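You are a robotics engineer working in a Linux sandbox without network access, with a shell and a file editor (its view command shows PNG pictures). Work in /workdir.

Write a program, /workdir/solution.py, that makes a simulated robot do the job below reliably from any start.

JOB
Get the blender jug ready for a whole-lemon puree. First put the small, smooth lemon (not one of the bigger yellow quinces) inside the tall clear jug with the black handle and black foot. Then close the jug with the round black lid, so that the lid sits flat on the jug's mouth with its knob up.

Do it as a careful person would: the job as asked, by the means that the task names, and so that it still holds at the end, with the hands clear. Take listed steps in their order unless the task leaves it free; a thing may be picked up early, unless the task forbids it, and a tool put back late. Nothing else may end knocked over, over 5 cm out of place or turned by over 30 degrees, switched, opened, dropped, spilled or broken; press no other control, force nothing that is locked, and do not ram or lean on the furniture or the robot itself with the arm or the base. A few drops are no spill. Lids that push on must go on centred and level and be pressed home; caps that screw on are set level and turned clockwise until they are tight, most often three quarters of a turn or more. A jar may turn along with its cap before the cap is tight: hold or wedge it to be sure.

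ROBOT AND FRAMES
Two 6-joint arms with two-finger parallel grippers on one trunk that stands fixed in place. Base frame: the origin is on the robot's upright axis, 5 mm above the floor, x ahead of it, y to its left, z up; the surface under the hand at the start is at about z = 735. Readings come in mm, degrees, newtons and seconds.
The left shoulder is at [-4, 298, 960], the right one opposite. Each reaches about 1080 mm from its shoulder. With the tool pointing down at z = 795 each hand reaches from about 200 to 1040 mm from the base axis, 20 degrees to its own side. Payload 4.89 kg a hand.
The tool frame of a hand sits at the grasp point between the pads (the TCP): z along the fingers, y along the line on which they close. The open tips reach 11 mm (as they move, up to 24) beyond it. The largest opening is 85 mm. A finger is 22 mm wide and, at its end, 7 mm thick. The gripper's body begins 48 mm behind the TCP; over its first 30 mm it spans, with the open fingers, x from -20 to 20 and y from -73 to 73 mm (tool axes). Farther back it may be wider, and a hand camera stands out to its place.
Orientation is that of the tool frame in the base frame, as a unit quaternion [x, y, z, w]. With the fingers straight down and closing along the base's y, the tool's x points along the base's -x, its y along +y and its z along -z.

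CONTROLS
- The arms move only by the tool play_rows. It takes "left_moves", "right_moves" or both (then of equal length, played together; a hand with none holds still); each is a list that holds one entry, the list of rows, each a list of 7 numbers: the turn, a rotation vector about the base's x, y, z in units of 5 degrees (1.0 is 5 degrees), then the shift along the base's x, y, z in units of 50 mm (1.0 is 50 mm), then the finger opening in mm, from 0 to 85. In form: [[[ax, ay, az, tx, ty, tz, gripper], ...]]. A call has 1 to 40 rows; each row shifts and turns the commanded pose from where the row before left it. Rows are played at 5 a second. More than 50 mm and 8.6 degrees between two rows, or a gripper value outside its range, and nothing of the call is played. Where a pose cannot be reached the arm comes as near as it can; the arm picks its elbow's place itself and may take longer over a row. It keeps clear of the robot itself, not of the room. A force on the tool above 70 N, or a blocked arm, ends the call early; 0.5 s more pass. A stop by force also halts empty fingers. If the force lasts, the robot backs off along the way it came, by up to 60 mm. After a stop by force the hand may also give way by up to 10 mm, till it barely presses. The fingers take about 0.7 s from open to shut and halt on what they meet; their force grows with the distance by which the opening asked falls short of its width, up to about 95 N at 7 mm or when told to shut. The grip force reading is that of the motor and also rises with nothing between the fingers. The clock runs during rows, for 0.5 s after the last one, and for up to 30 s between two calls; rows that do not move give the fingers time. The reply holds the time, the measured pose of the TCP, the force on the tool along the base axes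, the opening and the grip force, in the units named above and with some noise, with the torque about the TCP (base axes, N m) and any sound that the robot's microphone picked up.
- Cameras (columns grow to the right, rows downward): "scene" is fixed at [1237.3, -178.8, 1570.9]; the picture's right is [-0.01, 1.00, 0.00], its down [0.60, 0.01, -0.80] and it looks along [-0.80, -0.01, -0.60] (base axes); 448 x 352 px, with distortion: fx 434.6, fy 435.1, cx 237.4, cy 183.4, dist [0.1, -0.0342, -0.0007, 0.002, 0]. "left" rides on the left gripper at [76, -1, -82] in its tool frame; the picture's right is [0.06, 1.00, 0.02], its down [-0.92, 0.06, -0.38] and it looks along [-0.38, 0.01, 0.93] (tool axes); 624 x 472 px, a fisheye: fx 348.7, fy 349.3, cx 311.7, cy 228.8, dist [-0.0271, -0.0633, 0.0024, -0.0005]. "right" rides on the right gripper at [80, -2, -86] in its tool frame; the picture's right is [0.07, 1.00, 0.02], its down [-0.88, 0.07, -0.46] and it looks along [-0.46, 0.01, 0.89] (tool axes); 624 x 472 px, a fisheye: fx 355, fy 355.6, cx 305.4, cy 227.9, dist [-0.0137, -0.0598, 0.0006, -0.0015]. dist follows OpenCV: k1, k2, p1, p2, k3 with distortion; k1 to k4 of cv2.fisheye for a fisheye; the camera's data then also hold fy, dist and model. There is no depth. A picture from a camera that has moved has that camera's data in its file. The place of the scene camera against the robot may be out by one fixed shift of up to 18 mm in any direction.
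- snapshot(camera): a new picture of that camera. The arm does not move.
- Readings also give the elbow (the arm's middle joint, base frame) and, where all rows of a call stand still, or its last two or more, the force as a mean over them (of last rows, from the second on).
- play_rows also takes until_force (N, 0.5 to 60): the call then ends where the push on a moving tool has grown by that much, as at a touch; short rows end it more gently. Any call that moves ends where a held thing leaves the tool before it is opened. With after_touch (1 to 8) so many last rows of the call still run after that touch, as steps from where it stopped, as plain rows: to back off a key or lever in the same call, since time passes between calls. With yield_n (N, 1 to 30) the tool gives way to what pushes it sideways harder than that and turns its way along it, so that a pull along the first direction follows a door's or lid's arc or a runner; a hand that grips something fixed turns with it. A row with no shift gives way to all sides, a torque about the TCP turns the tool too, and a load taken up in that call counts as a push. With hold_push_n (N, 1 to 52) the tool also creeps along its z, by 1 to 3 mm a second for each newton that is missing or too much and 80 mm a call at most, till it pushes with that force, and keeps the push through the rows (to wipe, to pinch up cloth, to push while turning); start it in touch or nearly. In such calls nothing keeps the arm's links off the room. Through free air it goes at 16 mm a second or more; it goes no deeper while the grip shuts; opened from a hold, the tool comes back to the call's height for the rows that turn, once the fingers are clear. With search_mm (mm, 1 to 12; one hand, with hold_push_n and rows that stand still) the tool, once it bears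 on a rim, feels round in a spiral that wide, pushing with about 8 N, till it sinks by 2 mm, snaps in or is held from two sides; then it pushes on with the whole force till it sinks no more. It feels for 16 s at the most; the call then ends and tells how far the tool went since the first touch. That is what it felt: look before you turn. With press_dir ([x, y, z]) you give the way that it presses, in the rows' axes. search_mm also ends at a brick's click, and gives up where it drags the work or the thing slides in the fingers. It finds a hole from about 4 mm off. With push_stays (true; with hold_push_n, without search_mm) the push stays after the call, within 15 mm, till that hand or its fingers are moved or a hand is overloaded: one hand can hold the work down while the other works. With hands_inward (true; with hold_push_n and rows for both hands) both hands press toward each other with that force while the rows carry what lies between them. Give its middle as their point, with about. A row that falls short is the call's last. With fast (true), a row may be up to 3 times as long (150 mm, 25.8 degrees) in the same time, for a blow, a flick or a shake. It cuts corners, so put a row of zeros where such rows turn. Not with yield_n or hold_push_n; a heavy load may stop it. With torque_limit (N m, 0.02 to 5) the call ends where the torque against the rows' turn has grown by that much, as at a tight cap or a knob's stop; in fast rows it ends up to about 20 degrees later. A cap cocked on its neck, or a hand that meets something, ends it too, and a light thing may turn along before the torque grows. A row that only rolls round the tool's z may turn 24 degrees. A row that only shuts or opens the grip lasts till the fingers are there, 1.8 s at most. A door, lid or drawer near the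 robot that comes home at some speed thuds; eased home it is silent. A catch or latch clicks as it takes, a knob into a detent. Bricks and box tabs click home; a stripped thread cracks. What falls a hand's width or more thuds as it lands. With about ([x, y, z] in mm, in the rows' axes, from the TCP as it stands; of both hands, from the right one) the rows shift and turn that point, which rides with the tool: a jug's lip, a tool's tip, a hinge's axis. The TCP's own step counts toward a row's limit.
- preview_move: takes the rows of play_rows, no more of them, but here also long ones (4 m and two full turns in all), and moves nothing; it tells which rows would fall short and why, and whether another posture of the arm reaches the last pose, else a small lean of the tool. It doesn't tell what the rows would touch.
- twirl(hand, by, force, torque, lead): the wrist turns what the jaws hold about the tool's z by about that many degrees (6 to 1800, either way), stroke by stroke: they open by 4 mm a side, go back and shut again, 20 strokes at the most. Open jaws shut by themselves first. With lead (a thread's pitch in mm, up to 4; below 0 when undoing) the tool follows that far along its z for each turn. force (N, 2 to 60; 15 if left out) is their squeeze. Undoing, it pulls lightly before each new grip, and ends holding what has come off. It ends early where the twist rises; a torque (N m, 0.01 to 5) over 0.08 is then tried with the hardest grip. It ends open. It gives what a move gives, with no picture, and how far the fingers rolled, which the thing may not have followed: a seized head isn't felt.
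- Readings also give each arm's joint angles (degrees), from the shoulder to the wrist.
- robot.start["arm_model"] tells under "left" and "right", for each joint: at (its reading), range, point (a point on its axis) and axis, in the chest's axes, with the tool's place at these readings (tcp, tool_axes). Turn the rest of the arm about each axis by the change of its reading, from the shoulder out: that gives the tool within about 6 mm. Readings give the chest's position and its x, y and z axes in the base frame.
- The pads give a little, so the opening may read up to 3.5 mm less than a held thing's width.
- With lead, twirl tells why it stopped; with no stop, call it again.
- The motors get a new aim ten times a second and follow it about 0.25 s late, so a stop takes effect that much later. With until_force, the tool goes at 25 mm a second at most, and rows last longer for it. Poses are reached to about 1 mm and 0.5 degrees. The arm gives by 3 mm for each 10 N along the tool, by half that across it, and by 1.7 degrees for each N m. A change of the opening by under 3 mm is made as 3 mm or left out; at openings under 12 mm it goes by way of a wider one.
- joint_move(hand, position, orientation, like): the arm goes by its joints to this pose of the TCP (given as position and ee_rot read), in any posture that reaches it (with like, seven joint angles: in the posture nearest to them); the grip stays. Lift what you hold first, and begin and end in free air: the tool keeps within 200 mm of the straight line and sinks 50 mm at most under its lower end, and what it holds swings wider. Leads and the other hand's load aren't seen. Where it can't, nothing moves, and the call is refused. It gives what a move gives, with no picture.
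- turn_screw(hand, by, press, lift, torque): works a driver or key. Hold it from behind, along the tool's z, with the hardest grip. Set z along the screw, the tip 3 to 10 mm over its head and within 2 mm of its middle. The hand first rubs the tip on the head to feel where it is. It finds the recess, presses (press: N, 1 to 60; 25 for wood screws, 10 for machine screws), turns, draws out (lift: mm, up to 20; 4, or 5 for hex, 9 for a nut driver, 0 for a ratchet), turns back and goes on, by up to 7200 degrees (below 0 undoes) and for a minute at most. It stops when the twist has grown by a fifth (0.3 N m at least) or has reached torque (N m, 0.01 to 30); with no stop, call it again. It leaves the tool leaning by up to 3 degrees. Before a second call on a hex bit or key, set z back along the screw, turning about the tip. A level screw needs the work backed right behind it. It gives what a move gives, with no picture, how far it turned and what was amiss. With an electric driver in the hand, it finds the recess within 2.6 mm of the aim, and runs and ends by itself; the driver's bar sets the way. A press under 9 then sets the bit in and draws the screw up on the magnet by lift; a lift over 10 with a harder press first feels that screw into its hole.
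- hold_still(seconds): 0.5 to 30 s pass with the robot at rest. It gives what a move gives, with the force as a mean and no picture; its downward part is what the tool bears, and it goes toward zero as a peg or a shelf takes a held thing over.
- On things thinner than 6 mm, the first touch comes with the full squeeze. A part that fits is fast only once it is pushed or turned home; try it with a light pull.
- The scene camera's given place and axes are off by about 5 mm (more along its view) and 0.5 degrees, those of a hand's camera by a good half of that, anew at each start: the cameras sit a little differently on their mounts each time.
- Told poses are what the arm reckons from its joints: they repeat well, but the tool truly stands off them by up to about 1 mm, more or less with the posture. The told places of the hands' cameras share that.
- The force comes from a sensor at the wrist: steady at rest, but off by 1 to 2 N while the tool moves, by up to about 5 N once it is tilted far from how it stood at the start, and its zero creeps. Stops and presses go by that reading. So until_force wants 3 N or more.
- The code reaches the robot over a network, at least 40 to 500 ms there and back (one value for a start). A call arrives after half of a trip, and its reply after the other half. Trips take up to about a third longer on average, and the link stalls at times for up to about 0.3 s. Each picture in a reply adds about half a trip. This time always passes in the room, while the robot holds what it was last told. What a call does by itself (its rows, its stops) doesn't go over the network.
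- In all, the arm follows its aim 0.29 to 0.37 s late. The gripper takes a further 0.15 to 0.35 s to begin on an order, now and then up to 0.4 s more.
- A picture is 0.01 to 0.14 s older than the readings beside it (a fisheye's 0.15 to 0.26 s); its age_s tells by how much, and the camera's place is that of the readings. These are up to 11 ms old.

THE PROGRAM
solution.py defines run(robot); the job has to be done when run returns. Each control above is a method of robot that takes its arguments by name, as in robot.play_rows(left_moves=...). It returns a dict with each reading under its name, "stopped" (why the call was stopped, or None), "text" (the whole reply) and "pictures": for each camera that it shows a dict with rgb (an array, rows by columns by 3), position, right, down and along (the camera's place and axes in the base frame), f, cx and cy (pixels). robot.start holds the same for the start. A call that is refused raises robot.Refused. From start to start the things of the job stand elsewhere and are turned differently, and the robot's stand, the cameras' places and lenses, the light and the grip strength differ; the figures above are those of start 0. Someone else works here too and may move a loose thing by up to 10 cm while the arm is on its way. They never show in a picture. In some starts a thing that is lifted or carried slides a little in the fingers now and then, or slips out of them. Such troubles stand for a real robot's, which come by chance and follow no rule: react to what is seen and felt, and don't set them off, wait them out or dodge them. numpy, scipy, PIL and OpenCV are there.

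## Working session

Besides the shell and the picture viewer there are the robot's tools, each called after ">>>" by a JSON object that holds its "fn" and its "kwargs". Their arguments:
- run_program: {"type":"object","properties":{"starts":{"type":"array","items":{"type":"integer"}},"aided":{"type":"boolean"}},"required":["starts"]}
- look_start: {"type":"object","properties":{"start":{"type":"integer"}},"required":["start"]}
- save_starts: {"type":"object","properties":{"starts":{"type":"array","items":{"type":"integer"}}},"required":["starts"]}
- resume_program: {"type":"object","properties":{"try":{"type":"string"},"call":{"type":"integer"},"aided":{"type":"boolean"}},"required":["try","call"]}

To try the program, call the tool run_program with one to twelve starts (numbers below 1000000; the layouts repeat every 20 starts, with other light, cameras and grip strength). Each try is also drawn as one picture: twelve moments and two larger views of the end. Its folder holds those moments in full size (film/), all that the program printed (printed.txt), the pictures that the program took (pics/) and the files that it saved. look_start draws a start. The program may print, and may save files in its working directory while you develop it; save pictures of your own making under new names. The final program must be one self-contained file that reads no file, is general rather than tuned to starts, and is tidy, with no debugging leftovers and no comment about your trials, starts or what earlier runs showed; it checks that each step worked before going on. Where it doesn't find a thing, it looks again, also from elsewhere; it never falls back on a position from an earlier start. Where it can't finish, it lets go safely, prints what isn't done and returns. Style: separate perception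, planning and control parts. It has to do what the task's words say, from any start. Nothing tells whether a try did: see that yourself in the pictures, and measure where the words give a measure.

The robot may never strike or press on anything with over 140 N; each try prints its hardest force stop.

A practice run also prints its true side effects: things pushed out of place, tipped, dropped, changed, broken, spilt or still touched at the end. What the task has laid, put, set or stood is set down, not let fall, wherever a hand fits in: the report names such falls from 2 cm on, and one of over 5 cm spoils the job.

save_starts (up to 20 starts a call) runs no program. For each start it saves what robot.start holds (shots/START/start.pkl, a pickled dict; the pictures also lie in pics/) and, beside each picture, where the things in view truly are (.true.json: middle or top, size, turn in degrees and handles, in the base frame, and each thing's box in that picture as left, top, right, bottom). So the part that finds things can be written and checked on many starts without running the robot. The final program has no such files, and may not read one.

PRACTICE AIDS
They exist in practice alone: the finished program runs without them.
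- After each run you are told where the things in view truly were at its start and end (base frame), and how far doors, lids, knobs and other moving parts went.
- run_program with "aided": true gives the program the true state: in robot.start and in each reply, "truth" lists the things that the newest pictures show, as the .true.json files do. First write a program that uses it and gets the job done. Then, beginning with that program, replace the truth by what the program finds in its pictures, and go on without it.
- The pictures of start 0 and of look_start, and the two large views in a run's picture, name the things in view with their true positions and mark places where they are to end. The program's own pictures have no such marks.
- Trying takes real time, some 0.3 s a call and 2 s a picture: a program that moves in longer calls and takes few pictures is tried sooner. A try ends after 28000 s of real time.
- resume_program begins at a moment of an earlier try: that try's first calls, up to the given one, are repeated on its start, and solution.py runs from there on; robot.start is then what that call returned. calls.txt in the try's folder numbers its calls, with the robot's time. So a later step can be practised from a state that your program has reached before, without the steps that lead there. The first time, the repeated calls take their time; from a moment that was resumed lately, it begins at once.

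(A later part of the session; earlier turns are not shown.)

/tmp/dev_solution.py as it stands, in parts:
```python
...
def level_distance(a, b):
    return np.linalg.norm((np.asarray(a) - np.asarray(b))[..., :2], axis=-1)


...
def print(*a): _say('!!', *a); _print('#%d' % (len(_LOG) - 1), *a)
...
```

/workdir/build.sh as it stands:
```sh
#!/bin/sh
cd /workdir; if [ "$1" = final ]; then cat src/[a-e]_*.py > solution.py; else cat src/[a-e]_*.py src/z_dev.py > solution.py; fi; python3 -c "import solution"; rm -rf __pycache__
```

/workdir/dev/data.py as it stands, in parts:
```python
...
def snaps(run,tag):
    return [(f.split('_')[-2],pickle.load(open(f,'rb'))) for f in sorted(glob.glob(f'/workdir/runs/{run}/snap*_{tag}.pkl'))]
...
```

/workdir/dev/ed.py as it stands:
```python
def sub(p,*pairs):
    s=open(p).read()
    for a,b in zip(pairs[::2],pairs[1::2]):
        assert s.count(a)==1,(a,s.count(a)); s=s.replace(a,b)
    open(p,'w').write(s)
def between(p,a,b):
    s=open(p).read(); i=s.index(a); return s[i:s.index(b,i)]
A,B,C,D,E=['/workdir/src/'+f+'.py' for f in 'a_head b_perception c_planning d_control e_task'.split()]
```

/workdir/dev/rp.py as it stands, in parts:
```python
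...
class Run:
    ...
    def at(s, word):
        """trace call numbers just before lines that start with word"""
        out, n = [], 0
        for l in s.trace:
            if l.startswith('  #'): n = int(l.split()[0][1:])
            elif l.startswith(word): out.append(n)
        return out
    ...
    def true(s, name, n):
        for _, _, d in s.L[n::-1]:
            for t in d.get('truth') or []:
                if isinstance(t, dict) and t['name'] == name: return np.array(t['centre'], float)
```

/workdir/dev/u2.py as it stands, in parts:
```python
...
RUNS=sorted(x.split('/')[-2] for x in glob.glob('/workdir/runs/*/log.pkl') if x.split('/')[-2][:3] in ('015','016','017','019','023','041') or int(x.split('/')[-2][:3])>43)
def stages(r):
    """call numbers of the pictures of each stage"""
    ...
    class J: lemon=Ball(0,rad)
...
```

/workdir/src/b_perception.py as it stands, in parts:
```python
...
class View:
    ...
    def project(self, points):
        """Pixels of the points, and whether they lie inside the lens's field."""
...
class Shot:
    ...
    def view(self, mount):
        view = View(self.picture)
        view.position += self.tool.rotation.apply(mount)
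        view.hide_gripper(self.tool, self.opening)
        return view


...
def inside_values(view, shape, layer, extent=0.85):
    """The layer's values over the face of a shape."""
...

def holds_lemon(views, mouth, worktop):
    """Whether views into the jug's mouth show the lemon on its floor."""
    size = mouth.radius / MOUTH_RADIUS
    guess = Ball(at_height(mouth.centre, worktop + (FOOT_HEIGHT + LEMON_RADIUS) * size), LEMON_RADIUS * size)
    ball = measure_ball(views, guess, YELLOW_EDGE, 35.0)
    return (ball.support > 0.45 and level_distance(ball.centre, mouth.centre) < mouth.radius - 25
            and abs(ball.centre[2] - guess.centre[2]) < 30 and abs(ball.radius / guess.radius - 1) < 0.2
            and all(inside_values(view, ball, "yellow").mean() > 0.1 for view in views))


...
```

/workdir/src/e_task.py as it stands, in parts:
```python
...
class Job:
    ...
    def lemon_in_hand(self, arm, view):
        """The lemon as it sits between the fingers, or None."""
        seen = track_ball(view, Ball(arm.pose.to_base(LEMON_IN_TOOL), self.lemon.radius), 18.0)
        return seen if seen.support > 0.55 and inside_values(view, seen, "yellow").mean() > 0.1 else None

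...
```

View /tmp/u.png

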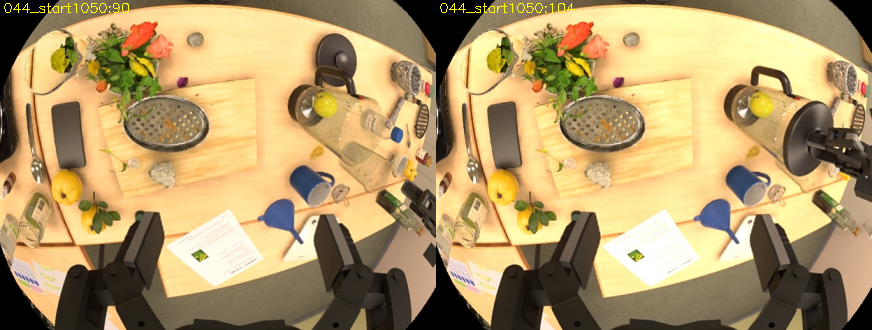

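```bash
cd /workdir/dev && python3 - <<'EOF'
from ed import *
sub(B,'''def holds_lemon(views''','''def looks_yellow(view, ball):
    return np.percentile(inside_values(view, ball, "yellow"), 75) > 0.12


def holds_lemon(views''','all(inside_values(view, ball, "yellow").mean() > 0.1 for view in views)','all(looks_yellow(view, ball) for view in views)')
sub(E,'inside_values(view, seen, "yellow").mean() > 0.1','looks_yellow(view, seen)')
EOF
cat > u9.py <<'EOF'
from u2 import *
def last(r,name):
    for _,_,d in r.L[::-1]:
        for t in d.get('truth') or []:
            if isinstance(t,dict) and t['name']==name and 'centre' in t: return t
seen=set()
for run in RUNS[::-1]:
    r=Run(run); J,L,P=(last(r,n) for n in ('blender jug','blender lid','lid safety pin'))
    if (r.n%20 in seen and r.n%20!=1) or not P: continue
    seen.add(r.n%20)
    print(r.n,'dyaw %.0f'%((L['yaw']-J['yaw']+180)%360-180),'sunk',J['foot_top_z'][1]-L['foot_top_z'][0],'tilt',L['tilt'],'lid',L['size'][:2],'pin r %.0f'%level_distance(P['centre'],L['centre']),'top',P['foot_top_z'][1]-J['foot_top_z'][1] if 'foot_top_z' in P else P['centre'][2]-J['foot_top_z'][1])
print(P)
t=[]
for run in ('044_start1001','044_start1011'):
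    r=Run(run); P=np.array(last(r,'lid safety pin')['centre']); S=stages(r); row=[]
    lidv=[j for j in r.snaps if j<=r.at('track_disc')[0]][-1]
    for j,c in ((S['empty'][0],P),(S['empty'][1],P),(lidv,r.true('blender lid',lidv)),(r.snaps[-1],P)):
        v=r.view(j); q=v.project(c)[0]; row.append(cv2.resize(cv2.getRectSubPix(lg.pic(r.L,j)[1]['rgb'][...,::-1].copy(),(160,160),(float(q[0]),float(q[1]))),None,fx=1.9,fy=1.9))
    t.append(np.hstack(row))
cv2.imwrite('/tmp/u.png',np.vstack(t))
EOF
python3 u9.py
```

```text
213 dyaw 128 sunk 11.0 tilt 0 lid [137.0, 134.0] pin r 65 top -4.0
1074 dyaw 112 sunk 12.0 tilt 0 lid [139.0, 135.0] pin r 67 top -4.0
1066 dyaw -150 sunk 13.0 tilt 0 lid [152.0, 148.0] pin r 74 top -4.0
1050 dyaw -28 sunk 11.0 tilt 0 lid [139.0, 135.0] pin r 65 top -4.0
1021 dyaw 3 sunk 14.0 tilt 0 lid [154.0, 151.0] pin r 76 top -9.0
1016 dyaw -120 sunk 13.0 tilt 0 lid [152.0, 148.0] pin r 74 top -4.0
1011 dyaw 8 sunk 12.0 tilt 0 lid [143.0, 139.0] pin r 69 top -4.0
1001 dyaw -8 sunk 14.0 tilt 0 lid [154.0, 151.0] pin r 75 top -9.0
2 dyaw 99 sunk 14.0 tilt 0 lid [158.0, 154.0] pin r 76 top -5.0
1068 dyaw 125 sunk 12.0 tilt 0 lid [140.0, 136.0] pin r 66 top -4.0
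1021 dyaw 1 sunk 14.0 tilt 0 lid [154.0, 151.0] pin r 75 top -9.0
1005 dyaw 137 sunk 13.0 tilt 0 lid [157.0, 153.0] pin r 76 top -4.0
1001 dyaw -7 sunk 14.0 tilt 0 lid [154.0, 151.0] pin r 74 top -9.0
204 dyaw 161 sunk 13.0 tilt 0 lid [158.0, 154.0] pin r 77 top -4.0
81 dyaw -3 sunk 14.0 tilt 0 lid [154.0, 151.0] pin r 75 top -9.0
61 dyaw -8 sunk 14.0 tilt 0 lid [154.0, 151.0] pin r 75 top -9.0
121 dyaw 0 sunk 14.0 tilt 0 lid [154.0, 151.0] pin r 75 top -9.0
101 dyaw -7 sunk 14.0 tilt 0 lid [154.0, 151.0] pin r 74 top -9.0
37 dyaw 157 sunk 12.0 tilt 0 lid [141.0, 137.0] pin r 69 top -4.0
35 dyaw 155 sunk 13.0 tilt 0 lid [152.0, 148.0] pin r 73 top -5.0
32 dyaw -169 sunk 12.0 tilt 0 lid [140.0, 137.0] pin r 69 top -4.0
29 dyaw -51 sunk 13.0 tilt 0 lid [152.0, 148.0] pin r 73 top -5.0
27 dyaw -29 sunk 12.0 tilt 0 lid [143.0, 140.0] pin r 68 top -4.0
39 dyaw 178 sunk 11.0 tilt 0 lid [138.0, 134.0] pin r 65 top -4.0
38 dyaw -116 sunk 14.0 tilt 0 lid [156.0, 152.0] pin r 76 top -5.0
21 dyaw -8 sunk 14.0 tilt 0 lid [154.0, 151.0] pin r 76 top -9.0
23 dyaw -98 sunk 11.0 tilt 0 lid [138.0, 135.0] pin r 66 top -4.0
{'name': 'lid safety pin', 'centre': [477.0, 32.0, 901.0], 'moves': 'slides', 'axis': [0.0, 0.0, -1.0], 'now': -0.0, 'shut_open': [0.0, 5.0]}
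```

View /tmp/u.png

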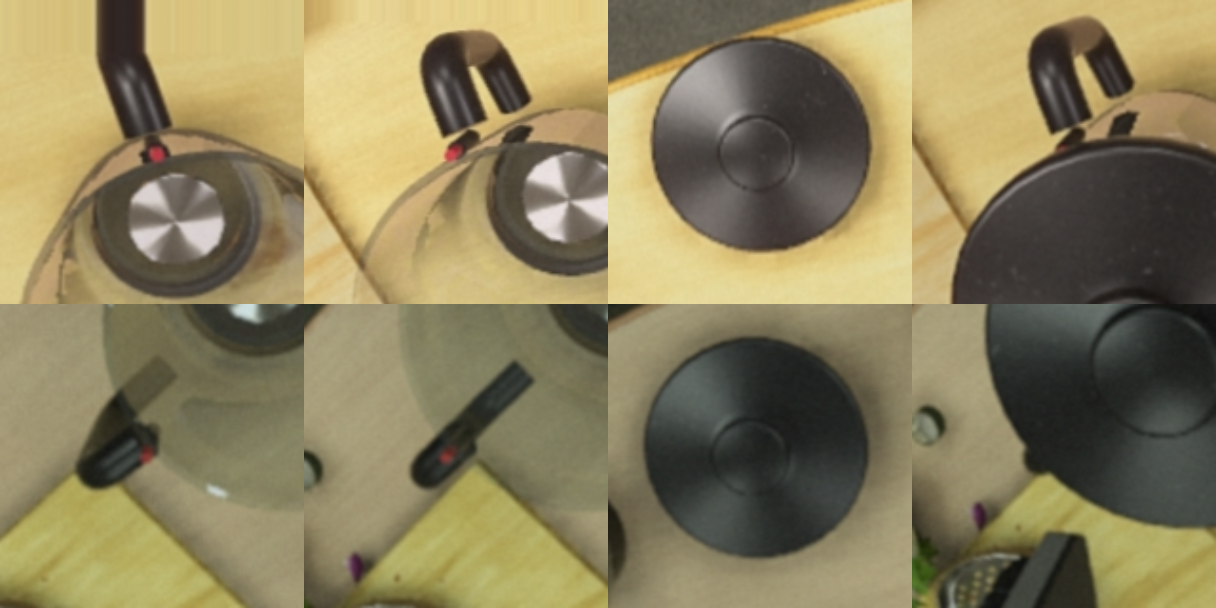

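```bash
cd /workdir && ./build.sh
```

```text
(no output)
```

>>> {"fn": "run_program", "kwargs": {"starts": [38,25,1001,1021,1016,61], "aided": true}}

```text
start 38: the program ran to its end; ended at 202 s after 88 calls; force stops 0; side effects: none; picture: runs/046_start38/film.png
truly, at the start (base frame, mm): lemon middle [759.0, -480.0, 772.0], turned -94.0 degrees; blender jug middle [515.0, 55.0, 848.0], turned -176.0 degrees; blender lid middle [595.0, 248.0, 761.0], turned 85.0 degrees; pink rose middle [446.0, -317.0, 814.0], turned -94.0 degrees; evening primrose flower middle [474.0, -353.0, 812.0], turned -92.0 degrees; red rose middle [425.0, -353.0, 817.0], turned -94.0 degrees; mint sprig middle [512.0, -349.0, 781.0], turned -95.0 degrees
truly, at the end (base frame, mm): lemon middle [542.0, 31.0, 802.0], turned -29.0 degrees; blender jug middle [515.0, 54.0, 848.0], turned -176.0 degrees; blender lid middle [541.0, 55.0, 964.0], turned 67.0 degrees; open primrose flower middle [429.0, -500.0, 832.0], turned -94.0 degrees; peppermint sprig middle [418.0, -491.0, 818.0], turned -94.0 degrees; mixing beaker middle [425.0, -495.0, 830.0], turned -156.0 degrees; red rose middle [425.0, -353.0, 817.0], turned -94.0 degrees; evening primrose flower middle [474.0, -353.0, 812.0], turned -92.0 degrees; pink rose middle [446.0, -317.0, 814.0], turned -94.0 degrees; bunch of leaves middle [425.0, -495.0, 769.0], turned -94.0 degrees; white yarrow sprig middle [441.0, -418.0, 788.0], turned -91.0 degrees; mortar middle [503.0, 509.0, 785.0], turned -70.0 degrees; pink yarrow sprig middle [422.0, -400.0, 779.0], turned -94.0 degrees; marigold sprig middle [467.0, -417.0, 785.0], turned -92.0 degrees; rosebud sprig middle [487.0, -417.0, 787.0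], turned -92.0 degrees; mallow flower middle [505.0, -339.0, 800.0], turned -94.0 degrees
truly, parts that move: lid safety pin slides from 0 (shut) to 5 (open) mm: -0 at the start, -0 to -0 on the way, -0 at the end; spray button slides from 0 (shut) to 5 (open) mm: -0 at the start, -0 to -0 on the way, -0 at the end
#88 Done: the lemon is in the jug and the lid sits flat on its mouth.
cpu 27

start 25: the program ran to its end; ended at 178 s after 88 calls; force stops 0; side effects: none; picture: runs/046_start25/film.png
truly, at the start (base frame, mm): lemon middle [781.0, -448.0, 767.0], turned -91.0 degrees; blender jug middle [541.0, 14.0, 844.0], turned -91.0 degrees; blender lid middle [467.0, 221.0, 756.0], turned 57.0 degrees; pink rose middle [460.0, -298.0, 810.0], turned -91.0 degrees; evening primrose flower middle [490.0, -333.0, 807.0], turned -89.0 degrees; red rose middle [440.0, -335.0, 812.0], turned -91.0 degrees; short yarrow sprig middle [454.0, -323.0, 773.0], turned -91.0 degrees; mint sprig middle [528.0, -327.0, 776.0], turned -93.0 degrees; clover sprig middle [457.0, -341.0, 766.0], turned -91.0 degrees; thyme sprig middle [546.0, -362.0, 771.0], turned -90.0 degrees; pink yarrow sprig middle [440.0, -383.0, 774.0], turned -91.0 degrees; lemon balm sprig middle [521.0, -366.0, 782.0], turned -90.0 degrees; white yarrow sprig middle [459.0, -400.0, 783.0], turned -89.0 degrees; rosemary sprig middle [509.0, -393.0, 774.0], turned -90.0 degrees; open primrose flower middle [451.0, -482.0, 827.0], turned -91.0 degrees; rosebud sprig middle [505.0, -397.0, 782.0], turned -88.0 degrees
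truly, at the end (base frame, mm): lemon middle [553.0, 62.0, 795.0], turned -8.0 degrees; blender jug middle [542.0, 14.0, 844.0], turned -91.0 degrees; blender lid middle [543.0, 40.0, 960.0], turned 42.0 degrees; open primrose flower middle [451.0, -482.0, 827.0], turned -91.0 degrees; peppermint sprig middle [439.0, -474.0, 813.0], turned -91.0 degrees; mixing beaker middle [447.0, -478.0, 826.0], turned -154.0 degrees; red rose middle [440.0, -335.0, 812.0], turned -91.0 degrees; mortar middle [459.0, 524.0, 780.0], turned -59.0 degrees; evening primrose flower middle [490.0, -333.0, 807.0], turned -89.0 degrees; pink rose middle [460.0, -298.0, 810.0], turned -91.0 degrees; white yarrow sprig middle [459.0, -400.0, 783.0], turned -89.0 degrees; pink yarrow sprig middle [440.0, -383.0, 774.0], turned -91.0 degrees; marigold sprig middle [485.0, -398.0, 780.0], turned -90.0 degrees; rosebud sprig middle [505.0, -397.0, 782.0], turned -88.0 degrees; rosemary sprig middle [509.0, -393.0, 774.0], turned -90.0 degrees; lemon balm sprig middle [521.0, -366.0, 782.0], turned -90.0 degrees
truly, parts that move: spray button slides from 0 (shut) to 5 (open) mm: -0 at the start, -0 to -0 on the way, -0 at the end; lid safety pin slides from 0 (shut) to 5 (open) mm: -0 at the start, -0 to -0 on the way, -0 at the end
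#88 Done: the lemon is in the jug and the lid sits flat on its mouth.
cpu 28

start 1001: the program ran to its end; ended at 236 s after 99 calls; force stops 0; side effects: none; picture: runs/046_start1001/film.png
truly, at the start (base frame, mm): lemon middle [983.0, -331.0, 759.0], turned -93.0 degrees; blender jug middle [904.0, 205.0, 834.0], turned 178.0 degrees; blender lid middle [668.0, 297.0, 748.0], turned 174.0 degrees; soap dispenser pump middle [704.0, 492.0, 882.0], slid to -0.0 (shut 0.0, open 13.0); jar lid middle [672.0, 41.0, 845.0], turned -157.0 degrees; red rose middle [651.0, -208.0, 803.0], turned -93.0 degrees
truly, at the end (base frame, mm): lemon middle [954.0, 198.0, 787.0], turned 124.0 degrees; blender jug middle [904.0, 205.0, 834.0], turned 178.0 degrees; blender lid middle [929.0, 205.0, 949.0], turned 170.0 degrees; soap dispenser pump middle [704.0, 492.0, 882.0], slid to -0.0 (shut 0.0, open 13.0)
truly, parts that move: soap dispenser pump slides from 0 (shut) to 13 (open) mm: -0 at the start, -0 to -0 on the way, -0 at the end; lid safety pin slides from 0 (shut) to 5 (open) mm: -0 at the start, -0 to 3.9 on the way, 3.9 at the end; spray button slides from 0 (shut) to 5 (open) mm: -0 at the start, -0 to -0 on the way, -0 at the end
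#99 Done: the lemon is in the jug and the lid sits flat on its mouth.
cpu 27

start 1021: the program ran to its end; ended at 382 s after 171 calls; force stops 0; side effects: none; picture: runs/046_start1021/film.png
truly, at the start (base frame, mm): lemon middle [983.0, -331.0, 759.0], turned -93.0 degrees; blender jug middle [904.0, 205.0, 834.0], turned 178.0 degrees; blender lid middle [668.0, 297.0, 748.0], turned 174.0 degrees; soap dispenser pump middle [704.0, 492.0, 882.0], slid to -0.0 (shut 0.0, open 13.0)
truly, at the end (base frame, mm): lemon middle [954.0, 196.0, 789.0], turned 140.0 degrees; blender jug middle [904.0, 205.0, 834.0], turned 178.0 degrees; blender lid middle [930.0, 203.0, 949.0], turned 174.0 degrees; soap dispenser pump middle [704.0, 492.0, 882.0], slid to -0.0 (shut 0.0, open 13.0)
truly, parts that move: soap dispenser pump slides from 0 (shut) to 13 (open) mm: -0 at the start, -0 to -0 on the way, -0 at the end; lid safety pin slides from 0 (shut) to 5 (open) mm: -0 at the start, -0 to 3.9 on the way, 3.9 at the end; spray button slides from 0 (shut) to 5 (open) mm: -0 at the start, -0 to -0 on the way, -0 at the end
#80 Trouble: the left hand has lost what it held.
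#122 Trouble: the left hand has lost what it held.
#171 Done: the lemon is in the jug and the lid sits flat on its mouth.
cpu 44

start 1016: the program ran to its end; ended at 195 s after 88 calls; force stops 0; side effects: none; picture: runs/046_start1016/film.png
truly, at the start (base frame, mm): lemon middle [782.0, -417.0, 852.0], turned -91.0 degrees; blender jug middle [546.0, 28.0, 927.0], turned -91.0 degrees; blender lid middle [514.0, 248.0, 842.0], turned 134.0 degrees
truly, at the end (base frame, mm): lemon middle [526.0, 42.0, 880.0], turned 17.0 degrees; blender jug middle [546.0, 28.0, 927.0], turned -91.0 degrees; blender lid middle [546.0, 54.0, 1039.0], turned 117.0 degrees; open primrose flower middle [463.0, -452.0, 911.0], turned -91.0 degrees; peppermint sprig middle [452.0, -445.0, 898.0], turned -91.0 degrees; mixing beaker middle [459.0, -448.0, 910.0], turned -153.0 degrees; red rose middle [452.0, -310.0, 899.0], turned -91.0 degrees; mortar middle [514.0, 472.0, 871.0], turned -47.0 degrees; wooden spoon middle [495.0, -781.0, 996.0], turned 28.0 degrees; lid middle [583.0, 596.0, 904.0], turned -79.0 degrees; evening primrose flower middle [500.0, -308.0, 891.0], turned -88.0 degrees; white yarrow sprig middle [471.0, -373.0, 869.0], turned -88.0 degrees; pink rose middle [470.0, -274.0, 896.0], turned -91.0 degrees; pink yarrow sprig middle [452.0, -356.0, 859.0], turned -91.0 degrees; marigold sprig middle [496.0, -370.0, 866.0], turned -89.0 degrees; rosebud sprig middle [515.0, -370.0, 868.0], turned -88.0 degrees
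truly, parts that move: spray button slides from 0 (shut) to 6 (open) mm: -0 at the start, -0 to -0 on the way, -0 at the end; lid safety pin slides from 0 (shut) to 5 (open) mm: -0 at the start, -0 to -0 on the way, -0 at the end
#88 Done: the lemon is in the jug and the lid sits flat on its mouth.
cpu 27

start 61: the program ran to its end; ended at 209 s after 99 calls; force stops 0; side effects: none; picture: runs/046_start61/film.png
truly, at the start (base frame, mm): lemon middle [983.0, -331.0, 759.0], turned -93.0 degrees; blender jug middle [904.0, 205.0, 834.0], turned 178.0 degrees; blender lid middle [668.0, 297.0, 748.0], turned 174.0 degrees; red rose middle [651.0, -208.0, 803.0], turned -93.0 degrees; pink rose middle [672.0, -172.0, 801.0], turned -93.0 degrees; open primrose flower middle [657.0, -354.0, 818.0], turned -93.0 degrees; evening primrose flower middle [700.0, -208.0, 798.0], turned -91.0 degrees; jar lid middle [672.0, 41.0, 845.0], turned -157.0 degrees; mixing beaker middle [653.0, -349.0, 817.0], turned -155.0 degrees; pink yarrow sprig middle [649.0, -255.0, 766.0], turned -93.0 degrees; short yarrow sprig middle [665.0, -197.0, 764.0], turned -93.0 degrees; white yarrow sprig middle [668.0, -273.0, 775.0], turned -91.0 degrees; mint sprig middle [737.0, -204.0, 768.0], turned -95.0 degrees; marigold sprig middle [693.0, -271.0, 772.0], turned -92.0 degrees; patterned bowl middle [697.0, -234.0, 755.0], turned -93.0 degrees; rosebud sprig middle [713.0, -272.0, 776.0], turned -92.0 degrees
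truly, at the end (base frame, mm): lemon middle [953.0, 192.0, 786.0], turned 111.0 degrees; blender jug middle [904.0, 205.0, 834.0], turned 178.0 degrees; blender lid middle [930.0, 202.0, 949.0], turned 170.0 degrees; soap dispenser pump middle [704.0, 492.0, 882.0], slid to -0.0 (shut 0.0, open 13.0)
truly, parts that move: soap dispenser pump slides from 0 (shut) to 13 (open) mm: -0 at the start, -0 to -0 on the way, -0 at the end; lid safety pin slides from 0 (shut) to 5 (open) mm: -0 at the start, -0 to 3.9 on the way, 3.9 at the end; spray button slides from 0 (shut) to 5 (open) mm: -0 at the start, -0 to -0 on the way, -0 at the end
#99 Done: the lemon is in the jug and the lid sits flat on its mouth.
cpu 29
```

```bash
cd /workdir && for n in 38 25 1001 1021 1016 61; do echo -n "$n $(grep -m1 measure_ball runs/046_start$n/trace.txt | grep -o ' r[0-9.]*') "; grep -E ' o (4[0-9]|5[0-9]) ' runs/046_start$n/trace.txt | awk '{for(i=1;i<=NF;i++) if($i=="o") {printf "%s%s %s>%s/%s%s; ", $1,$2,$(i+1),$(i+2),$(i+3), (NF>i+5?"!":"")}}' | cut -c1-135; done; ./build.sh final; cp solution.py v/solution_047.py; awk 'length>120' solution.py | wc -l; python3 -m pyflakes solution.py 2>&1 | head -3; grep -n -i -E 'truth|open\(|pickle' solution.py
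```

```text
38  r31.2 #26r 52>56.4/16.0; #28r 52>56.4/14.6; #30r 52>56.4/15.3; #31r 52>56.4/15.2; #33r 52>56.4/14.6; #37r 52>56.4/15.0; #39r 52>56.4/15.1; #6
25  r31.7 #26r 53>55.7/19.3; #28r 53>55.7/19.2; #30r 53>55.7/18.8; #31r 53>55.2/15.7; #33r 53>55.2/15.6; #37r 53>55.2/15.7; #39r 53>55.2/15.7; #6
1001  r31.9 #26r 53>56.3/15.3; #28r 53>56.3/14.3; #30r 53>56.3/14.8; #31r 53>56.3/14.1; #37l 57>60.8/18.1; #39l 57>59.2/11.8; #42l 57>59.2/11.2; #4
1021  r31.8 #26r 53>57.6/16.2; #28r 53>57.1/15.7; #30r 53>57.1/15.5; #31r 53>57.1/15.5; #37l 57>62.1/23.5; #39l 57>61.2/18.8; #42l 57>61.2/19.2; #4
1016  r31.2 #26r 52>55.5/20.9; #28r 52>55.5/20.4; #30r 52>55.5/19.9; #31r 52>55.5/19.5; #33r 52>55.5/19.6; #37r 52>55.5/19.6; #39r 52>55.5/20.3; #6
61  r31.8 #26r 53>56.1/14.8; #28r 53>56.1/14.2; #30r 53>56.1/14.1; #31r 53>56.1/14.1; #37l 57>60.1/20.4; #39l 57>59.1/15.2; #42l 57>59.1/14.6; #4
0
python3.13: No module named pyflakes
```

>>> {"fn": "run_program", "kwargs": {"starts": [220,221,222,223,224,225,226,227,228,229]}}

```text
start 220: the program ran to its end; ended at 240 s after 119 calls; force stops 0; side effects: none; picture: runs/047_start220/film.png
truly, at the start (base frame, mm): lemon middle [665.0, -492.0, 767.0], turned -96.0 degrees; blender jug middle [466.0, -4.0, 845.0], turned -96.0 degrees; blender lid middle [393.0, 223.0, 756.0], turned -179.0 degrees; lid middle [695.0, 121.0, 1016.0], turned 66.0 degrees; jar lid middle [564.0, 335.0, 856.0], turned -56.0 degrees; olive oil bottle middle [695.0, 121.0, 879.0], turned 66.0 degrees; pink rose middle [355.0, -311.0, 810.0], turned -97.0 degrees; evening primrose flower middle [382.0, -349.0, 808.0], turned -95.0 degrees; mallow flower middle [414.0, -336.0, 796.0], turned -97.0 degrees; red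 rose middle [332.0, -346.0, 813.0], turned -96.0 degrees
truly, at the end (base frame, mm): lemon middle [442.0, 22.0, 796.0], turned 19.0 degrees; blender jug middle [465.0, -4.0, 845.0], turned -96.0 degrees; blender lid middle [467.0, 21.0, 962.0], turned 176.0 degrees; open primrose flower middle [329.0, -495.0, 828.0], turned -96.0 degrees; mixing beaker middle [325.0, -490.0, 827.0], turned -159.0 degrees; peppermint sprig middle [318.0, -486.0, 814.0], turned -96.0 degrees; jar lid middle [564.0, 335.0, 856.0], turned -56.0 degrees; evening primrose flower middle [382.0, -349.0, 808.0], turned -95.0 degrees; red rose middle [332.0, -346.0, 813.0], turned -96.0 degrees; mortar middle [414.0, 517.0, 780.0], turned -90.0 degrees; pink rose middle [355.0, -311.0, 810.0], turned -97.0 degrees; white yarrow sprig middle [345.0, -414.0, 784.0], turned -94.0 degrees; rosebud sprig middle [392.0, -415.0, 783.0], turned -94.0 degrees; marigold sprig middle [372.0, -413.0, 781.0], turned -95.0 degrees; lemon balm sprig middle [410.0, -384.0, 783.0], turned -95.0 degrees; rosemary sprig middle [396.0, -411.0, 775.0], turned -95.0 degrees
truly, parts that move: lid safety pin slides from 0 (shut) to 5 (open) mm: -0 at the start, -0 to -0 on the way, -0 at the end; spray button slides from 0 (shut) to 5 (open) mm: -0 at the start, -0 to -0 on the way, -0 at the end
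Trouble: the lid has moved.
Done: the lemon is in the jug and the lid sits flat on its mouth.

start 221: the program ran to its end; ended at 864 s after 394 calls; force stops 0; side effects: blender lid was dropped, not set down; picture: runs/047_start221/film.png
truly, at the start (base frame, mm): lemon middle [983.0, -331.0, 759.0], turned -93.0 degrees; blender jug middle [904.0, 205.0, 834.0], turned 178.0 degrees; blender lid middle [668.0, 297.0, 748.0], turned 174.0 degrees; soap dispenser pump middle [704.0, 492.0, 882.0], slid to -0.0 (shut 0.0, open 13.0); jar lid middle [672.0, 41.0, 845.0], turned -157.0 degrees
truly, at the end (base frame, mm): lemon middle [939.0, 180.0, 787.0], turned 118.0 degrees; blender jug middle [905.0, 204.0, 834.0], turned 178.0 degrees; blender lid middle [800.0, 329.0, 748.0], turned 55.0 degrees; soap dispenser pump middle [704.0, 492.0, 882.0], slid to -0.0 (shut 0.0, open 13.0)
truly, parts that move: soap dispenser pump slides from 0 (shut) to 13 (open) mm: -0 at the start, -0 to -0 on the way, -0 at the end; lid safety pin slides from 0 (shut) to 5 (open) mm: -0 at the start, -0 to -0 on the way, -0 at the end; spray button slides from 0 (shut) to 5 (open) mm: -0 at the start, -0 to -0 on the way, -0 at the end
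Trouble: the left hand has lost what it held.
Trouble: the finger tips did not come down beside the knob.
Trouble: the fingers missed the knob.
Trouble: the fingers missed the knob.
Trouble: the fingers missed the knob.
Trouble: the finger tips did not come down beside the knob.
Trouble: the fingers missed the knob.
Trouble: the fingers missed the knob.
Trouble: the fingers missed the knob.
Trouble: the fingers missed the knob.
Not done: the lemon is in the jug, but the lid is not seated.

start 222: the program ran to its end; ended at 172 s after 88 calls; force stops 0; side effects: none; picture: runs/047_start222/film.png
truly, at the start (base frame, mm): lemon middle [723.0, -490.0, 785.0], turned -93.0 degrees; blender jug middle [528.0, 10.0, 862.0], turned 173.0 degrees; blender lid middle [411.0, 326.0, 774.0], turned -61.0 degrees; evening primrose flower middle [435.0, -362.0, 826.0], turned -92.0 degrees; pink rose middle [406.0, -326.0, 828.0], turned -94.0 degrees; red rose middle [385.0, -362.0, 831.0], turned -94.0 degrees; mint sprig middle [473.0, -358.0, 794.0], turned -95.0 degrees; thyme sprig middle [490.0, -394.0, 790.0], turned -93.0 degrees; lemon balm sprig middle [465.0, -396.0, 800.0], turned -93.0 degrees; short yarrow sprig middle [399.0, -351.0, 791.0], turned -94.0 degrees; open primrose flower middle [390.0, -511.0, 845.0], turned -93.0 degrees
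truly, at the end (base frame, mm): lemon middle [537.0, 27.0, 814.0], turned -5.0 degrees; blender jug middle [528.0, 10.0, 862.0], turned 173.0 degrees; blender lid middle [554.0, 6.0, 979.0], turned -81.0 degrees; open primrose flower middle [390.0, -511.0, 845.0], turned -93.0 degrees; mixing beaker middle [386.0, -506.0, 844.0], turned -156.0 degrees; peppermint sprig middle [378.0, -502.0, 832.0], turned -93.0 degrees; red rose middle [385.0, -362.0, 831.0], turned -94.0 degrees; evening primrose flower middle [435.0, -362.0, 826.0], turned -92.0 degrees; pink rose middle [406.0, -326.0, 828.0], turned -94.0 degrees; mortar middle [432.0, 514.0, 799.0], turned -102.0 degrees; white yarrow sprig middle [401.0, -429.0, 802.0], turned -91.0 degrees; bunch of leaves middle [386.0, -506.0, 783.0], turned -93.0 degrees; pink yarrow sprig middle [383.0, -410.0, 792.0], turned -94.0 degrees; marigold sprig middle [428.0, -427.0, 798.0], turned -92.0 degrees; rosebud sprig middle [448.0, -428.0, 801.0], turned -91.0 degrees; lemon balm sprig middle [465.0, -396.0, 800.0], turned -93.0 degrees
truly, parts that move: body lotion pump bottle pump slides from 0 (shut) to 13 (open) mm: -0 at the start, -0 to -0 on the way, -0 at the end; lid safety pin slides from 0 (shut) to 5 (open) mm: -0 at the start, -0 to -0 on the way, -0 at the end
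Done: the lemon is in the jug and the lid sits flat on its mouth.

start 223: the program ran to its end; ended at 254 s after 125 calls; force stops 0; side effects: none; picture: runs/047_start223/film.png
truly, at the start (base frame, mm): lemon middle [681.0, -338.0, 741.0], turned -93.0 degrees; blender jug middle [479.0, 75.0, 809.0], turned -93.0 degrees; blender lid middle [491.0, 273.0, 732.0], turned -165.0 degrees; evening primrose flower middle [426.0, -231.0, 777.0], turned -91.0 degrees; pink rose middle [401.0, -198.0, 781.0], turned -93.0 degrees; mallow flower middle [453.0, -217.0, 766.0], turned -92.0 degrees; red rose middle [383.0, -231.0, 783.0], turned -93.0 degrees
truly, at the end (base frame, mm): lemon middle [472.0, 79.0, 768.0], turned 36.0 degrees; blender jug middle [479.0, 76.0, 809.0], turned -92.0 degrees; blender lid middle [479.0, 97.0, 912.0], turned -175.0 degrees; wooden spoon middle [408.0, -662.0, 869.0], turned 26.0 degrees; open primrose flower middle [389.0, -361.0, 794.0], turned -93.0 degrees; wide cooking pot middle [435.0, -639.0, 819.0], turned -93.0 degrees; mixing beaker middle [385.0, -357.0, 793.0], turned -155.0 degrees; peppermint sprig middle [379.0, -353.0, 783.0], turned -93.0 degrees; mortar middle [465.0, 514.0, 760.0], turned -83.0 degrees; jar lid middle [420.0, 633.0, 759.0], turned -113.0 degrees; screw cap middle [648.0, 516.0, 828.0], turned -70.0 degrees; spray button middle [599.0, -608.0, 804.0], slid to -0.0 (shut 0.0, open 5.0); salve jar middle [420.0, 633.0, 737.0], turned -113.0 degrees; red rose middle [383.0, -231.0, 783.0], turned -93.0 degrees; white yarrow sprig middle [398.0, -289.0, 756.0], turned -90.0 degrees; marigold sprig middle [421.0, -287.0, 753.0], turned -91.0 degrees
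truly, parts that move: spray button slides from 0 (shut) to 5 (open) mm: -0 at the start, -0 to -0 on the way, -0 at the end; lid safety pin slides from 0 (shut) to 5 (open) mm: -0 at the start, -0 to -0 on the way, -0 at the end
Trouble: the lid has moved.
Trouble: the left hand has lost what it held.
Done: the lemon is in the jug and the lid sits flat on its mouth.

start 224: the program ran to its end; ended at 193 s after 88 calls; force stops 0; side effects: none; picture: runs/047_start224/film.png
truly, at the start (base frame, mm): lemon middle [790.0, -366.0, 856.0], turned -90.0 degrees; blender jug middle [513.0, 110.0, 934.0], turned -2.0 degrees; blender lid middle [459.0, 385.0, 845.0], turned 179.0 degrees; pink rose middle [463.0, -221.0, 901.0], turned -90.0 degrees; red rose middle [444.0, -259.0, 904.0], turned -90.0 degrees; evening primrose flower middle [494.0, -256.0, 897.0], turned -89.0 degrees; mallow flower middle [524.0, -240.0, 885.0], turned -90.0 degrees; short yarrow sprig middle [458.0, -246.0, 862.0], turned -90.0 degrees; mint sprig middle [532.0, -249.0, 866.0], turned -91.0 degrees; pink yarrow sprig middle [445.0, -307.0, 864.0], turned -90.0 degrees; wilted primrose flower middle [499.0, -327.0, 879.0], turned -101.0 degrees; thyme sprig middle [551.0, -284.0, 861.0], turned -88.0 degrees; white yarrow sprig middle [465.0, -324.0, 873.0], turned -87.0 degrees; lemon balm sprig middle [526.0, -288.0, 872.0], turned -89.0 degrees; patterned bowl middle [493.0, -283.0, 853.0], turned -90.0 degrees; bottle cap middle [450.0, -146.0, 834.0], turned -90.0 degrees
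truly, at the end (base frame, mm): lemon middle [462.0, 102.0, 887.0], turned 3.0 degrees; blender jug middle [513.0, 110.0, 934.0], turned -2.0 degrees; blender lid middle [487.0, 110.0, 1051.0], turned 153.0 degrees; open primrose flower middle [459.0, -407.0, 917.0], turned -90.0 degrees; mixing beaker middle [454.0, -402.0, 916.0], turned -152.0 degrees; peppermint sprig middle [446.0, -399.0, 903.0], turned -90.0 degrees; wooden spoon middle [497.0, -749.0, 1001.0], turned 28.0 degrees; mortar middle [451.0, 607.0, 874.0], turned -100.0 degrees; red rose middle [444.0, -259.0, 904.0], turned -90.0 degrees
truly, parts that move: body lotion pump bottle pump slides from 0 (shut) to 14 (open) mm: -0 at the start, -0 to -0 on the way, -0 at the end; lid safety pin slides from 0 (shut) to 5 (open) mm: -0 at the start, -0 to -0 on the way, -0 at the end; spray button slides from 0 (shut) to 5 (open) mm: -0 at the start, -0 to -0 on the way, -0 at the end
Done: the lemon is in the jug and the lid sits flat on its mouth.

start 225: the program ran to its end; ended at 176 s after 88 calls; force stops 0; side effects: none; picture: runs/047_start225/film.png
truly, at the start (base frame, mm): lemon middle [781.0, -448.0, 767.0], turned -91.0 degrees; blender jug middle [541.0, 14.0, 844.0], turned -91.0 degrees; blender lid middle [467.0, 221.0, 756.0], turned 57.0 degrees; pink rose middle [460.0, -298.0, 810.0], turned -91.0 degrees; red rose middle [440.0, -335.0, 812.0], turned -91.0 degrees; evening primrose flower middle [490.0, -333.0, 807.0], turned -89.0 degrees; short yarrow sprig middle [454.0, -323.0, 773.0], turned -91.0 degrees; open primrose flower middle [451.0, -482.0, 827.0], turned -91.0 degrees; mint sprig middle [528.0, -327.0, 776.0], turned -92.0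 degrees; pink yarrow sprig middle [440.0, -383.0, 774.0], turned -91.0 degrees; thyme sprig middle [546.0, -362.0, 771.0], turned -90.0 degrees; lemon balm sprig middle [521.0, -366.0, 782.0], turned -90.0 degrees; white yarrow sprig middle [459.0, -400.0, 783.0], turned -89.0 degrees; peppermint sprig middle [439.0, -474.0, 813.0], turned -91.0 degrees; rosebud sprig middle [505.0, -397.0, 782.0], turned -88.0 degrees; mixing beaker middle [447.0, -478.0, 826.0], turned -154.0 degrees
truly, at the end (base frame, mm): lemon middle [516.0, 48.0, 797.0], turned 9.0 degrees; blender jug middle [541.0, 14.0, 844.0], turned -91.0 degrees; blender lid middle [543.0, 40.0, 960.0], turned 50.0 degrees; open primrose flower middle [451.0, -482.0, 827.0], turned -91.0 degrees; peppermint sprig middle [439.0, -474.0, 813.0], turned -91.0 degrees; mixing beaker middle [447.0, -478.0, 826.0], turned -154.0 degrees; red rose middle [440.0, -335.0, 812.0], turned -91.0 degrees; mortar middle [459.0, 524.0, 780.0], turned -59.0 degrees; evening primrose flower middle [490.0, -333.0, 807.0], turned -89.0 degrees; pink rose middle [460.0, -298.0, 810.0], turned -91.0 degrees; white yarrow sprig middle [459.0, -400.0, 783.0], turned -89.0 degrees; pink yarrow sprig middle [440.0, -383.0, 774.0], turned -91.0 degrees; marigold sprig middle [485.0, -398.0, 780.0], turned -90.0 degrees; rosebud sprig middle [505.0, -397.0, 782.0], turned -88.0 degrees; rosemary sprig middle [509.0, -393.0, 774.0], turned -90.0 degrees; lemon balm sprig middle [521.0, -366.0, 782.0], turned -90.0 degrees
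truly, parts that move: spray button slides from 0 (shut) to 5 (open) mm: -0 at the start, -0 to -0 on the way, -0 at the end; lid safety pin slides from 0 (shut) to 5 (open) mm: -0 at the start, -0 to -0 on the way, -0 at the end
Done: the lemon is in the jug and the lid sits flat on its mouth.

start 226: the program ran to its end; ended at 208 s after 88 calls; force stops 0; side effects: none; picture: runs/047_start226/film.png
truly, at the start (base frame, mm): lemon middle [684.0, -425.0, 805.0], turned -95.0 degrees; blender jug middle [484.0, 92.0, 880.0], turned 156.0 degrees; blender lid middle [466.0, 347.0, 794.0], turned 25.0 degrees; pink rose middle [382.0, -261.0, 848.0], turned -95.0 degrees; red rose middle [361.0, -296.0, 851.0], turned -94.0 degrees
truly, at the end (base frame, mm): lemon middle [485.0, 71.0, 834.0], turned 25.0 degrees; blender jug middle [484.0, 91.0, 880.0], turned 156.0 degrees; blender lid middle [507.0, 80.0, 992.0], turned -2.0 degrees; open primrose flower middle [363.0, -439.0, 864.0], turned -94.0 degrees; mixing beaker middle [359.0, -434.0, 862.0], turned -157.0 degrees; peppermint sprig middle [352.0, -431.0, 850.0], turned -94.0 degrees; wooden spoon middle [373.0, -770.0, 944.0], turned 24.0 degrees; mortar middle [470.0, 541.0, 822.0], turned -115.0 degrees; red rose middle [361.0, -296.0, 851.0], turned -94.0 degrees; bunch of leaves middle [359.0, -434.0, 803.0], turned -94.0 degrees; evening primrose flower middle [409.0, -297.0, 844.0], turned -93.0 degrees; white yarrow sprig middle [375.0, -360.0, 821.0], turned -93.0 degrees; marigold sprig middle [401.0, -359.0, 818.0], turned -93.0 degrees; rosebud sprig middle [420.0, -360.0, 820.0], turned -92.0 degrees; pink rose middle [382.0, -261.0, 848.0], turned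 -95.0 degrees; lid middle [520.0, 668.0, 853.0], turned -97.0 degrees
truly, parts that move: lid safety pin slides from 0 (shut) to 5 (open) mm: -0 at the start, -0 to -0 on the way, -0 at the end; spray button slides from 0 (shut) to 6 (open) mm: -0 at the start, -0 to -0 on the way, -0 at the end
Done: the lemon is in the jug and the lid sits flat on its mouth.

start 227: the program ran to its end; ended at 185 s after 87 calls; force stops 0; side effects: none; picture: runs/047_start227/film.png
truly, at the start (base frame, mm): lemon middle [680.0, -399.0, 707.0], turned -92.0 degrees; blender jug middle [464.0, 53.0, 778.0], turned -5.0 degrees; blender lid middle [383.0, 275.0, 697.0], turned -17.0 degrees; lid middle [676.0, 85.0, 939.0], turned -138.0 degrees; lid safety pin middle [509.0, 49.0, 873.0], slid to -0.0 (shut 0.0, open 5.0); crumpled tissue middle [640.0, -272.0, 707.0]; plastic stopper middle [615.0, -329.0, 694.0], turned -92.0 degrees; loose thyme stalk middle [600.0, -376.0, 690.0], turned -92.0 degrees; evening primrose flower middle [415.0, -291.0, 744.0], turned -90.0 degrees; oval grater middle [538.0, -253.0, 698.0], turned -104.0 degrees; quince middle [633.0, -492.0, 710.0], turned -147.0 degrees; leafy quince middle [717.0, -434.0, 723.0], turned -92.0 degrees; wilted primrose flower middle [417.0, -355.0, 728.0], turned -101.0 degrees; lemon balm sprig middle [443.0, -321.0, 721.0], turned -91.0 degrees; bottle cap middle [739.0, -359.0, 686.0], turned 56.0 degrees; thyme sprig middle [466.0, -318.0, 711.0], turned -91.0 degrees
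truly, at the end (base frame, mm): lemon middle [449.0, 33.0, 734.0], turned 32.0 degrees; blender jug middle [465.0, 52.0, 778.0], turned -5.0 degrees; blender lid middle [441.0, 54.0, 884.0], turned -41.0 degrees; open primrose flower middle [378.0, -427.0, 762.0], turned -92.0 degrees; mixing beaker middle [374.0, -423.0, 761.0], turned -154.0 degrees; peppermint sprig middle [367.0, -419.0, 750.0], turned -92.0 degrees; wooden spoon middle [401.0, -738.0, 831.0], turned 26.0 degrees; mortar middle [403.0, 459.0, 720.0], turned -87.0 degrees; bunch of leaves middle [374.0, -423.0, 705.0], turned -92.0 degrees; jar lid middle [436.0, 606.0, 721.0], turned -79.0 degrees; red rose middle [370.0, -292.0, 749.0], turned -92.0 degrees; lid middle [503.0, 647.0, 747.0], turned -108.0 degrees; evening primrose flower middle [415.0, -291.0, 744.0], turned -90.0 degrees; wide cooking pot middle [429.0, -714.0, 784.0], turned -92.0 degrees; white yarrow sprig middle [386.0, -352.0, 722.0], turned -90.0 degrees; marigold sprig middle [410.0, -350.0, 720.0], turned -90.0 degrees
truly, parts that move: lid safety pin slides from 0 (shut) to 5 (open) mm: -0 at the start, -0 to -0 on the way, -0 at the end; spray button slides from 0 (shut) to 5 (open) mm: -0 at the start, -0 to -0 on the way, -0 at the end
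Done: the lemon is in the jug and the lid sits flat on its mouth.

start 228: the program ran to its end; ended at 177 s after 88 calls; force stops 0; side effects: none; picture: runs/047_start228/film.png
truly, at the start (base frame, mm): lemon middle [795.0, -258.0, 739.0], turned -86.0 degrees; blender jug middle [566.0, 184.0, 808.0], turned -16.0 degrees; blender lid middle [516.0, 370.0, 730.0], turned 138.0 degrees; pink rose middle [498.0, -150.0, 779.0], turned -86.0 degrees; red rose middle [484.0, -184.0, 781.0], turned -86.0 degrees; evening primrose flower middle [527.0, -179.0, 776.0], turned -85.0 degrees; mallow flower middle [553.0, -163.0, 765.0], turned -85.0 degrees
truly, at the end (base frame, mm): lemon middle [523.0, 202.0, 764.0], turned 6.0 degrees; blender jug middle [565.0, 184.0, 808.0], turned -16.0 degrees; blender lid middle [543.0, 190.0, 911.0], turned 122.0 degrees; wooden spoon middle [558.0, -613.0, 866.0], turned 32.0 degrees; mortar middle [454.0, 554.0, 754.0], turned -99.0 degrees; open primrose flower middle [505.0, -314.0, 793.0], turned -86.0 degrees; wide cooking pot middle [583.0, -587.0, 818.0], turned -86.0 degrees; mixing beaker middle [501.0, -310.0, 792.0], turned -148.0 degrees; peppermint sprig middle [493.0, -308.0, 781.0], turned -86.0 degrees; jar lid middle [407.0, 698.0, 756.0], turned -103.0 degrees; left heat knob middle [481.0, -670.0, 739.0], turned to 0.0 degrees (shut 0.0, open 130.0); salve jar middle [407.0, 698.0, 735.0], turned -103.0 degrees
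truly, parts that move: left heat knob turns from 0 (shut) to 130 (open) degrees: 0 at the start, 0 to 0 on the way, 0 at the end; spray button slides from 0 (shut) to 5 (open) mm: -0 at the start, -0 to -0 on the way, -0 at the end
Done: the lemon is in the jug and the lid sits flat on its mouth.

start 229: the program ran to its end; ended at 214 s after 88 calls; force stops 0; side effects: none; picture: runs/047_start229/film.png
truly, at the start (base frame, mm): lemon middle [755.0, -425.0, 828.0], turned -90.0 degrees; blender jug middle [478.0, 61.0, 903.0], turned 24.0 degrees; blender lid middle [482.0, 315.0, 817.0], turned 12.0 degrees; pink rose middle [440.0, -288.0, 872.0], turned -90.0 degrees; mallow flower middle [499.0, -306.0, 856.0], turned -90.0 degrees; evening primrose flower middle [470.0, -322.0, 867.0], turned -88.0 degrees; red rose middle [422.0, -325.0, 874.0], turned -89.0 degrees; mint sprig middle [506.0, -315.0, 838.0], turned -91.0 degrees; short yarrow sprig middle [435.0, -313.0, 834.0], turned -90.0 degrees; thyme sprig middle [525.0, -348.0, 833.0], turned -89.0 degrees; clover sprig middle [439.0, -330.0, 828.0], turned -90.0 degrees; oval grater middle [598.0, -276.0, 821.0], turned -102.0 degrees; rose petal middle [515.0, -241.0, 805.0], turned -90.0 degrees; lemon balm sprig middle [501.0, -352.0, 843.0], turned -89.0 degrees; wilted primrose flower middle [475.0, -390.0, 850.0], turned -103.0 degrees; pink yarrow sprig middle [423.0, -371.0, 835.0], turned -90.0 degrees
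truly, at the end (base frame, mm): lemon middle [431.0, 58.0, 856.0], turned 20.0 degrees; blender jug middle [478.0, 61.0, 903.0], turned 24.0 degrees; blender lid middle [456.0, 50.0, 1015.0], turned -26.0 degrees; open primrose flower middle [437.0, -467.0, 886.0], turned -90.0 degrees; mixing beaker middle [432.0, -463.0, 885.0], turned -152.0 degrees; peppermint sprig middle [425.0, -459.0, 873.0], turned -90.0 degrees; mortar middle [451.0, 527.0, 846.0], turned -143.0 degrees; red rose middle [422.0, -325.0, 874.0], turned -89.0 degrees; screw cap middle [682.0, 461.0, 948.0], turned -135.0 degrees; evening primrose flower middle [470.0, -322.0, 867.0], turned -88.0 degrees; pink rose middle [440.0, -288.0, 872.0], turned -90.0 degrees; wooden spoon middle [475.0, -795.0, 970.0], turned 29.0 degrees; white yarrow sprig middle [442.0, -387.0, 844.0], turned -87.0 degrees; jar lid middle [398.0, 653.0, 848.0], turned -62.0 degrees; pink yarrow sprig middle [423.0, -371.0, 835.0], turned -90.0 degrees; marigold sprig middle [467.0, -384.0, 841.0], turned -88.0 degrees
truly, parts that move: lid safety pin slides from 0 (shut) to 5 (open) mm: -0 at the start, -0 to -0 on the way, -0 at the end; spray button slides from 0 (shut) to 5 (open) mm: -0 at the start, -0 to -0 on the way, -0 at the end
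Done: the lemon is in the jug and the lid sits flat on its mouth.
```

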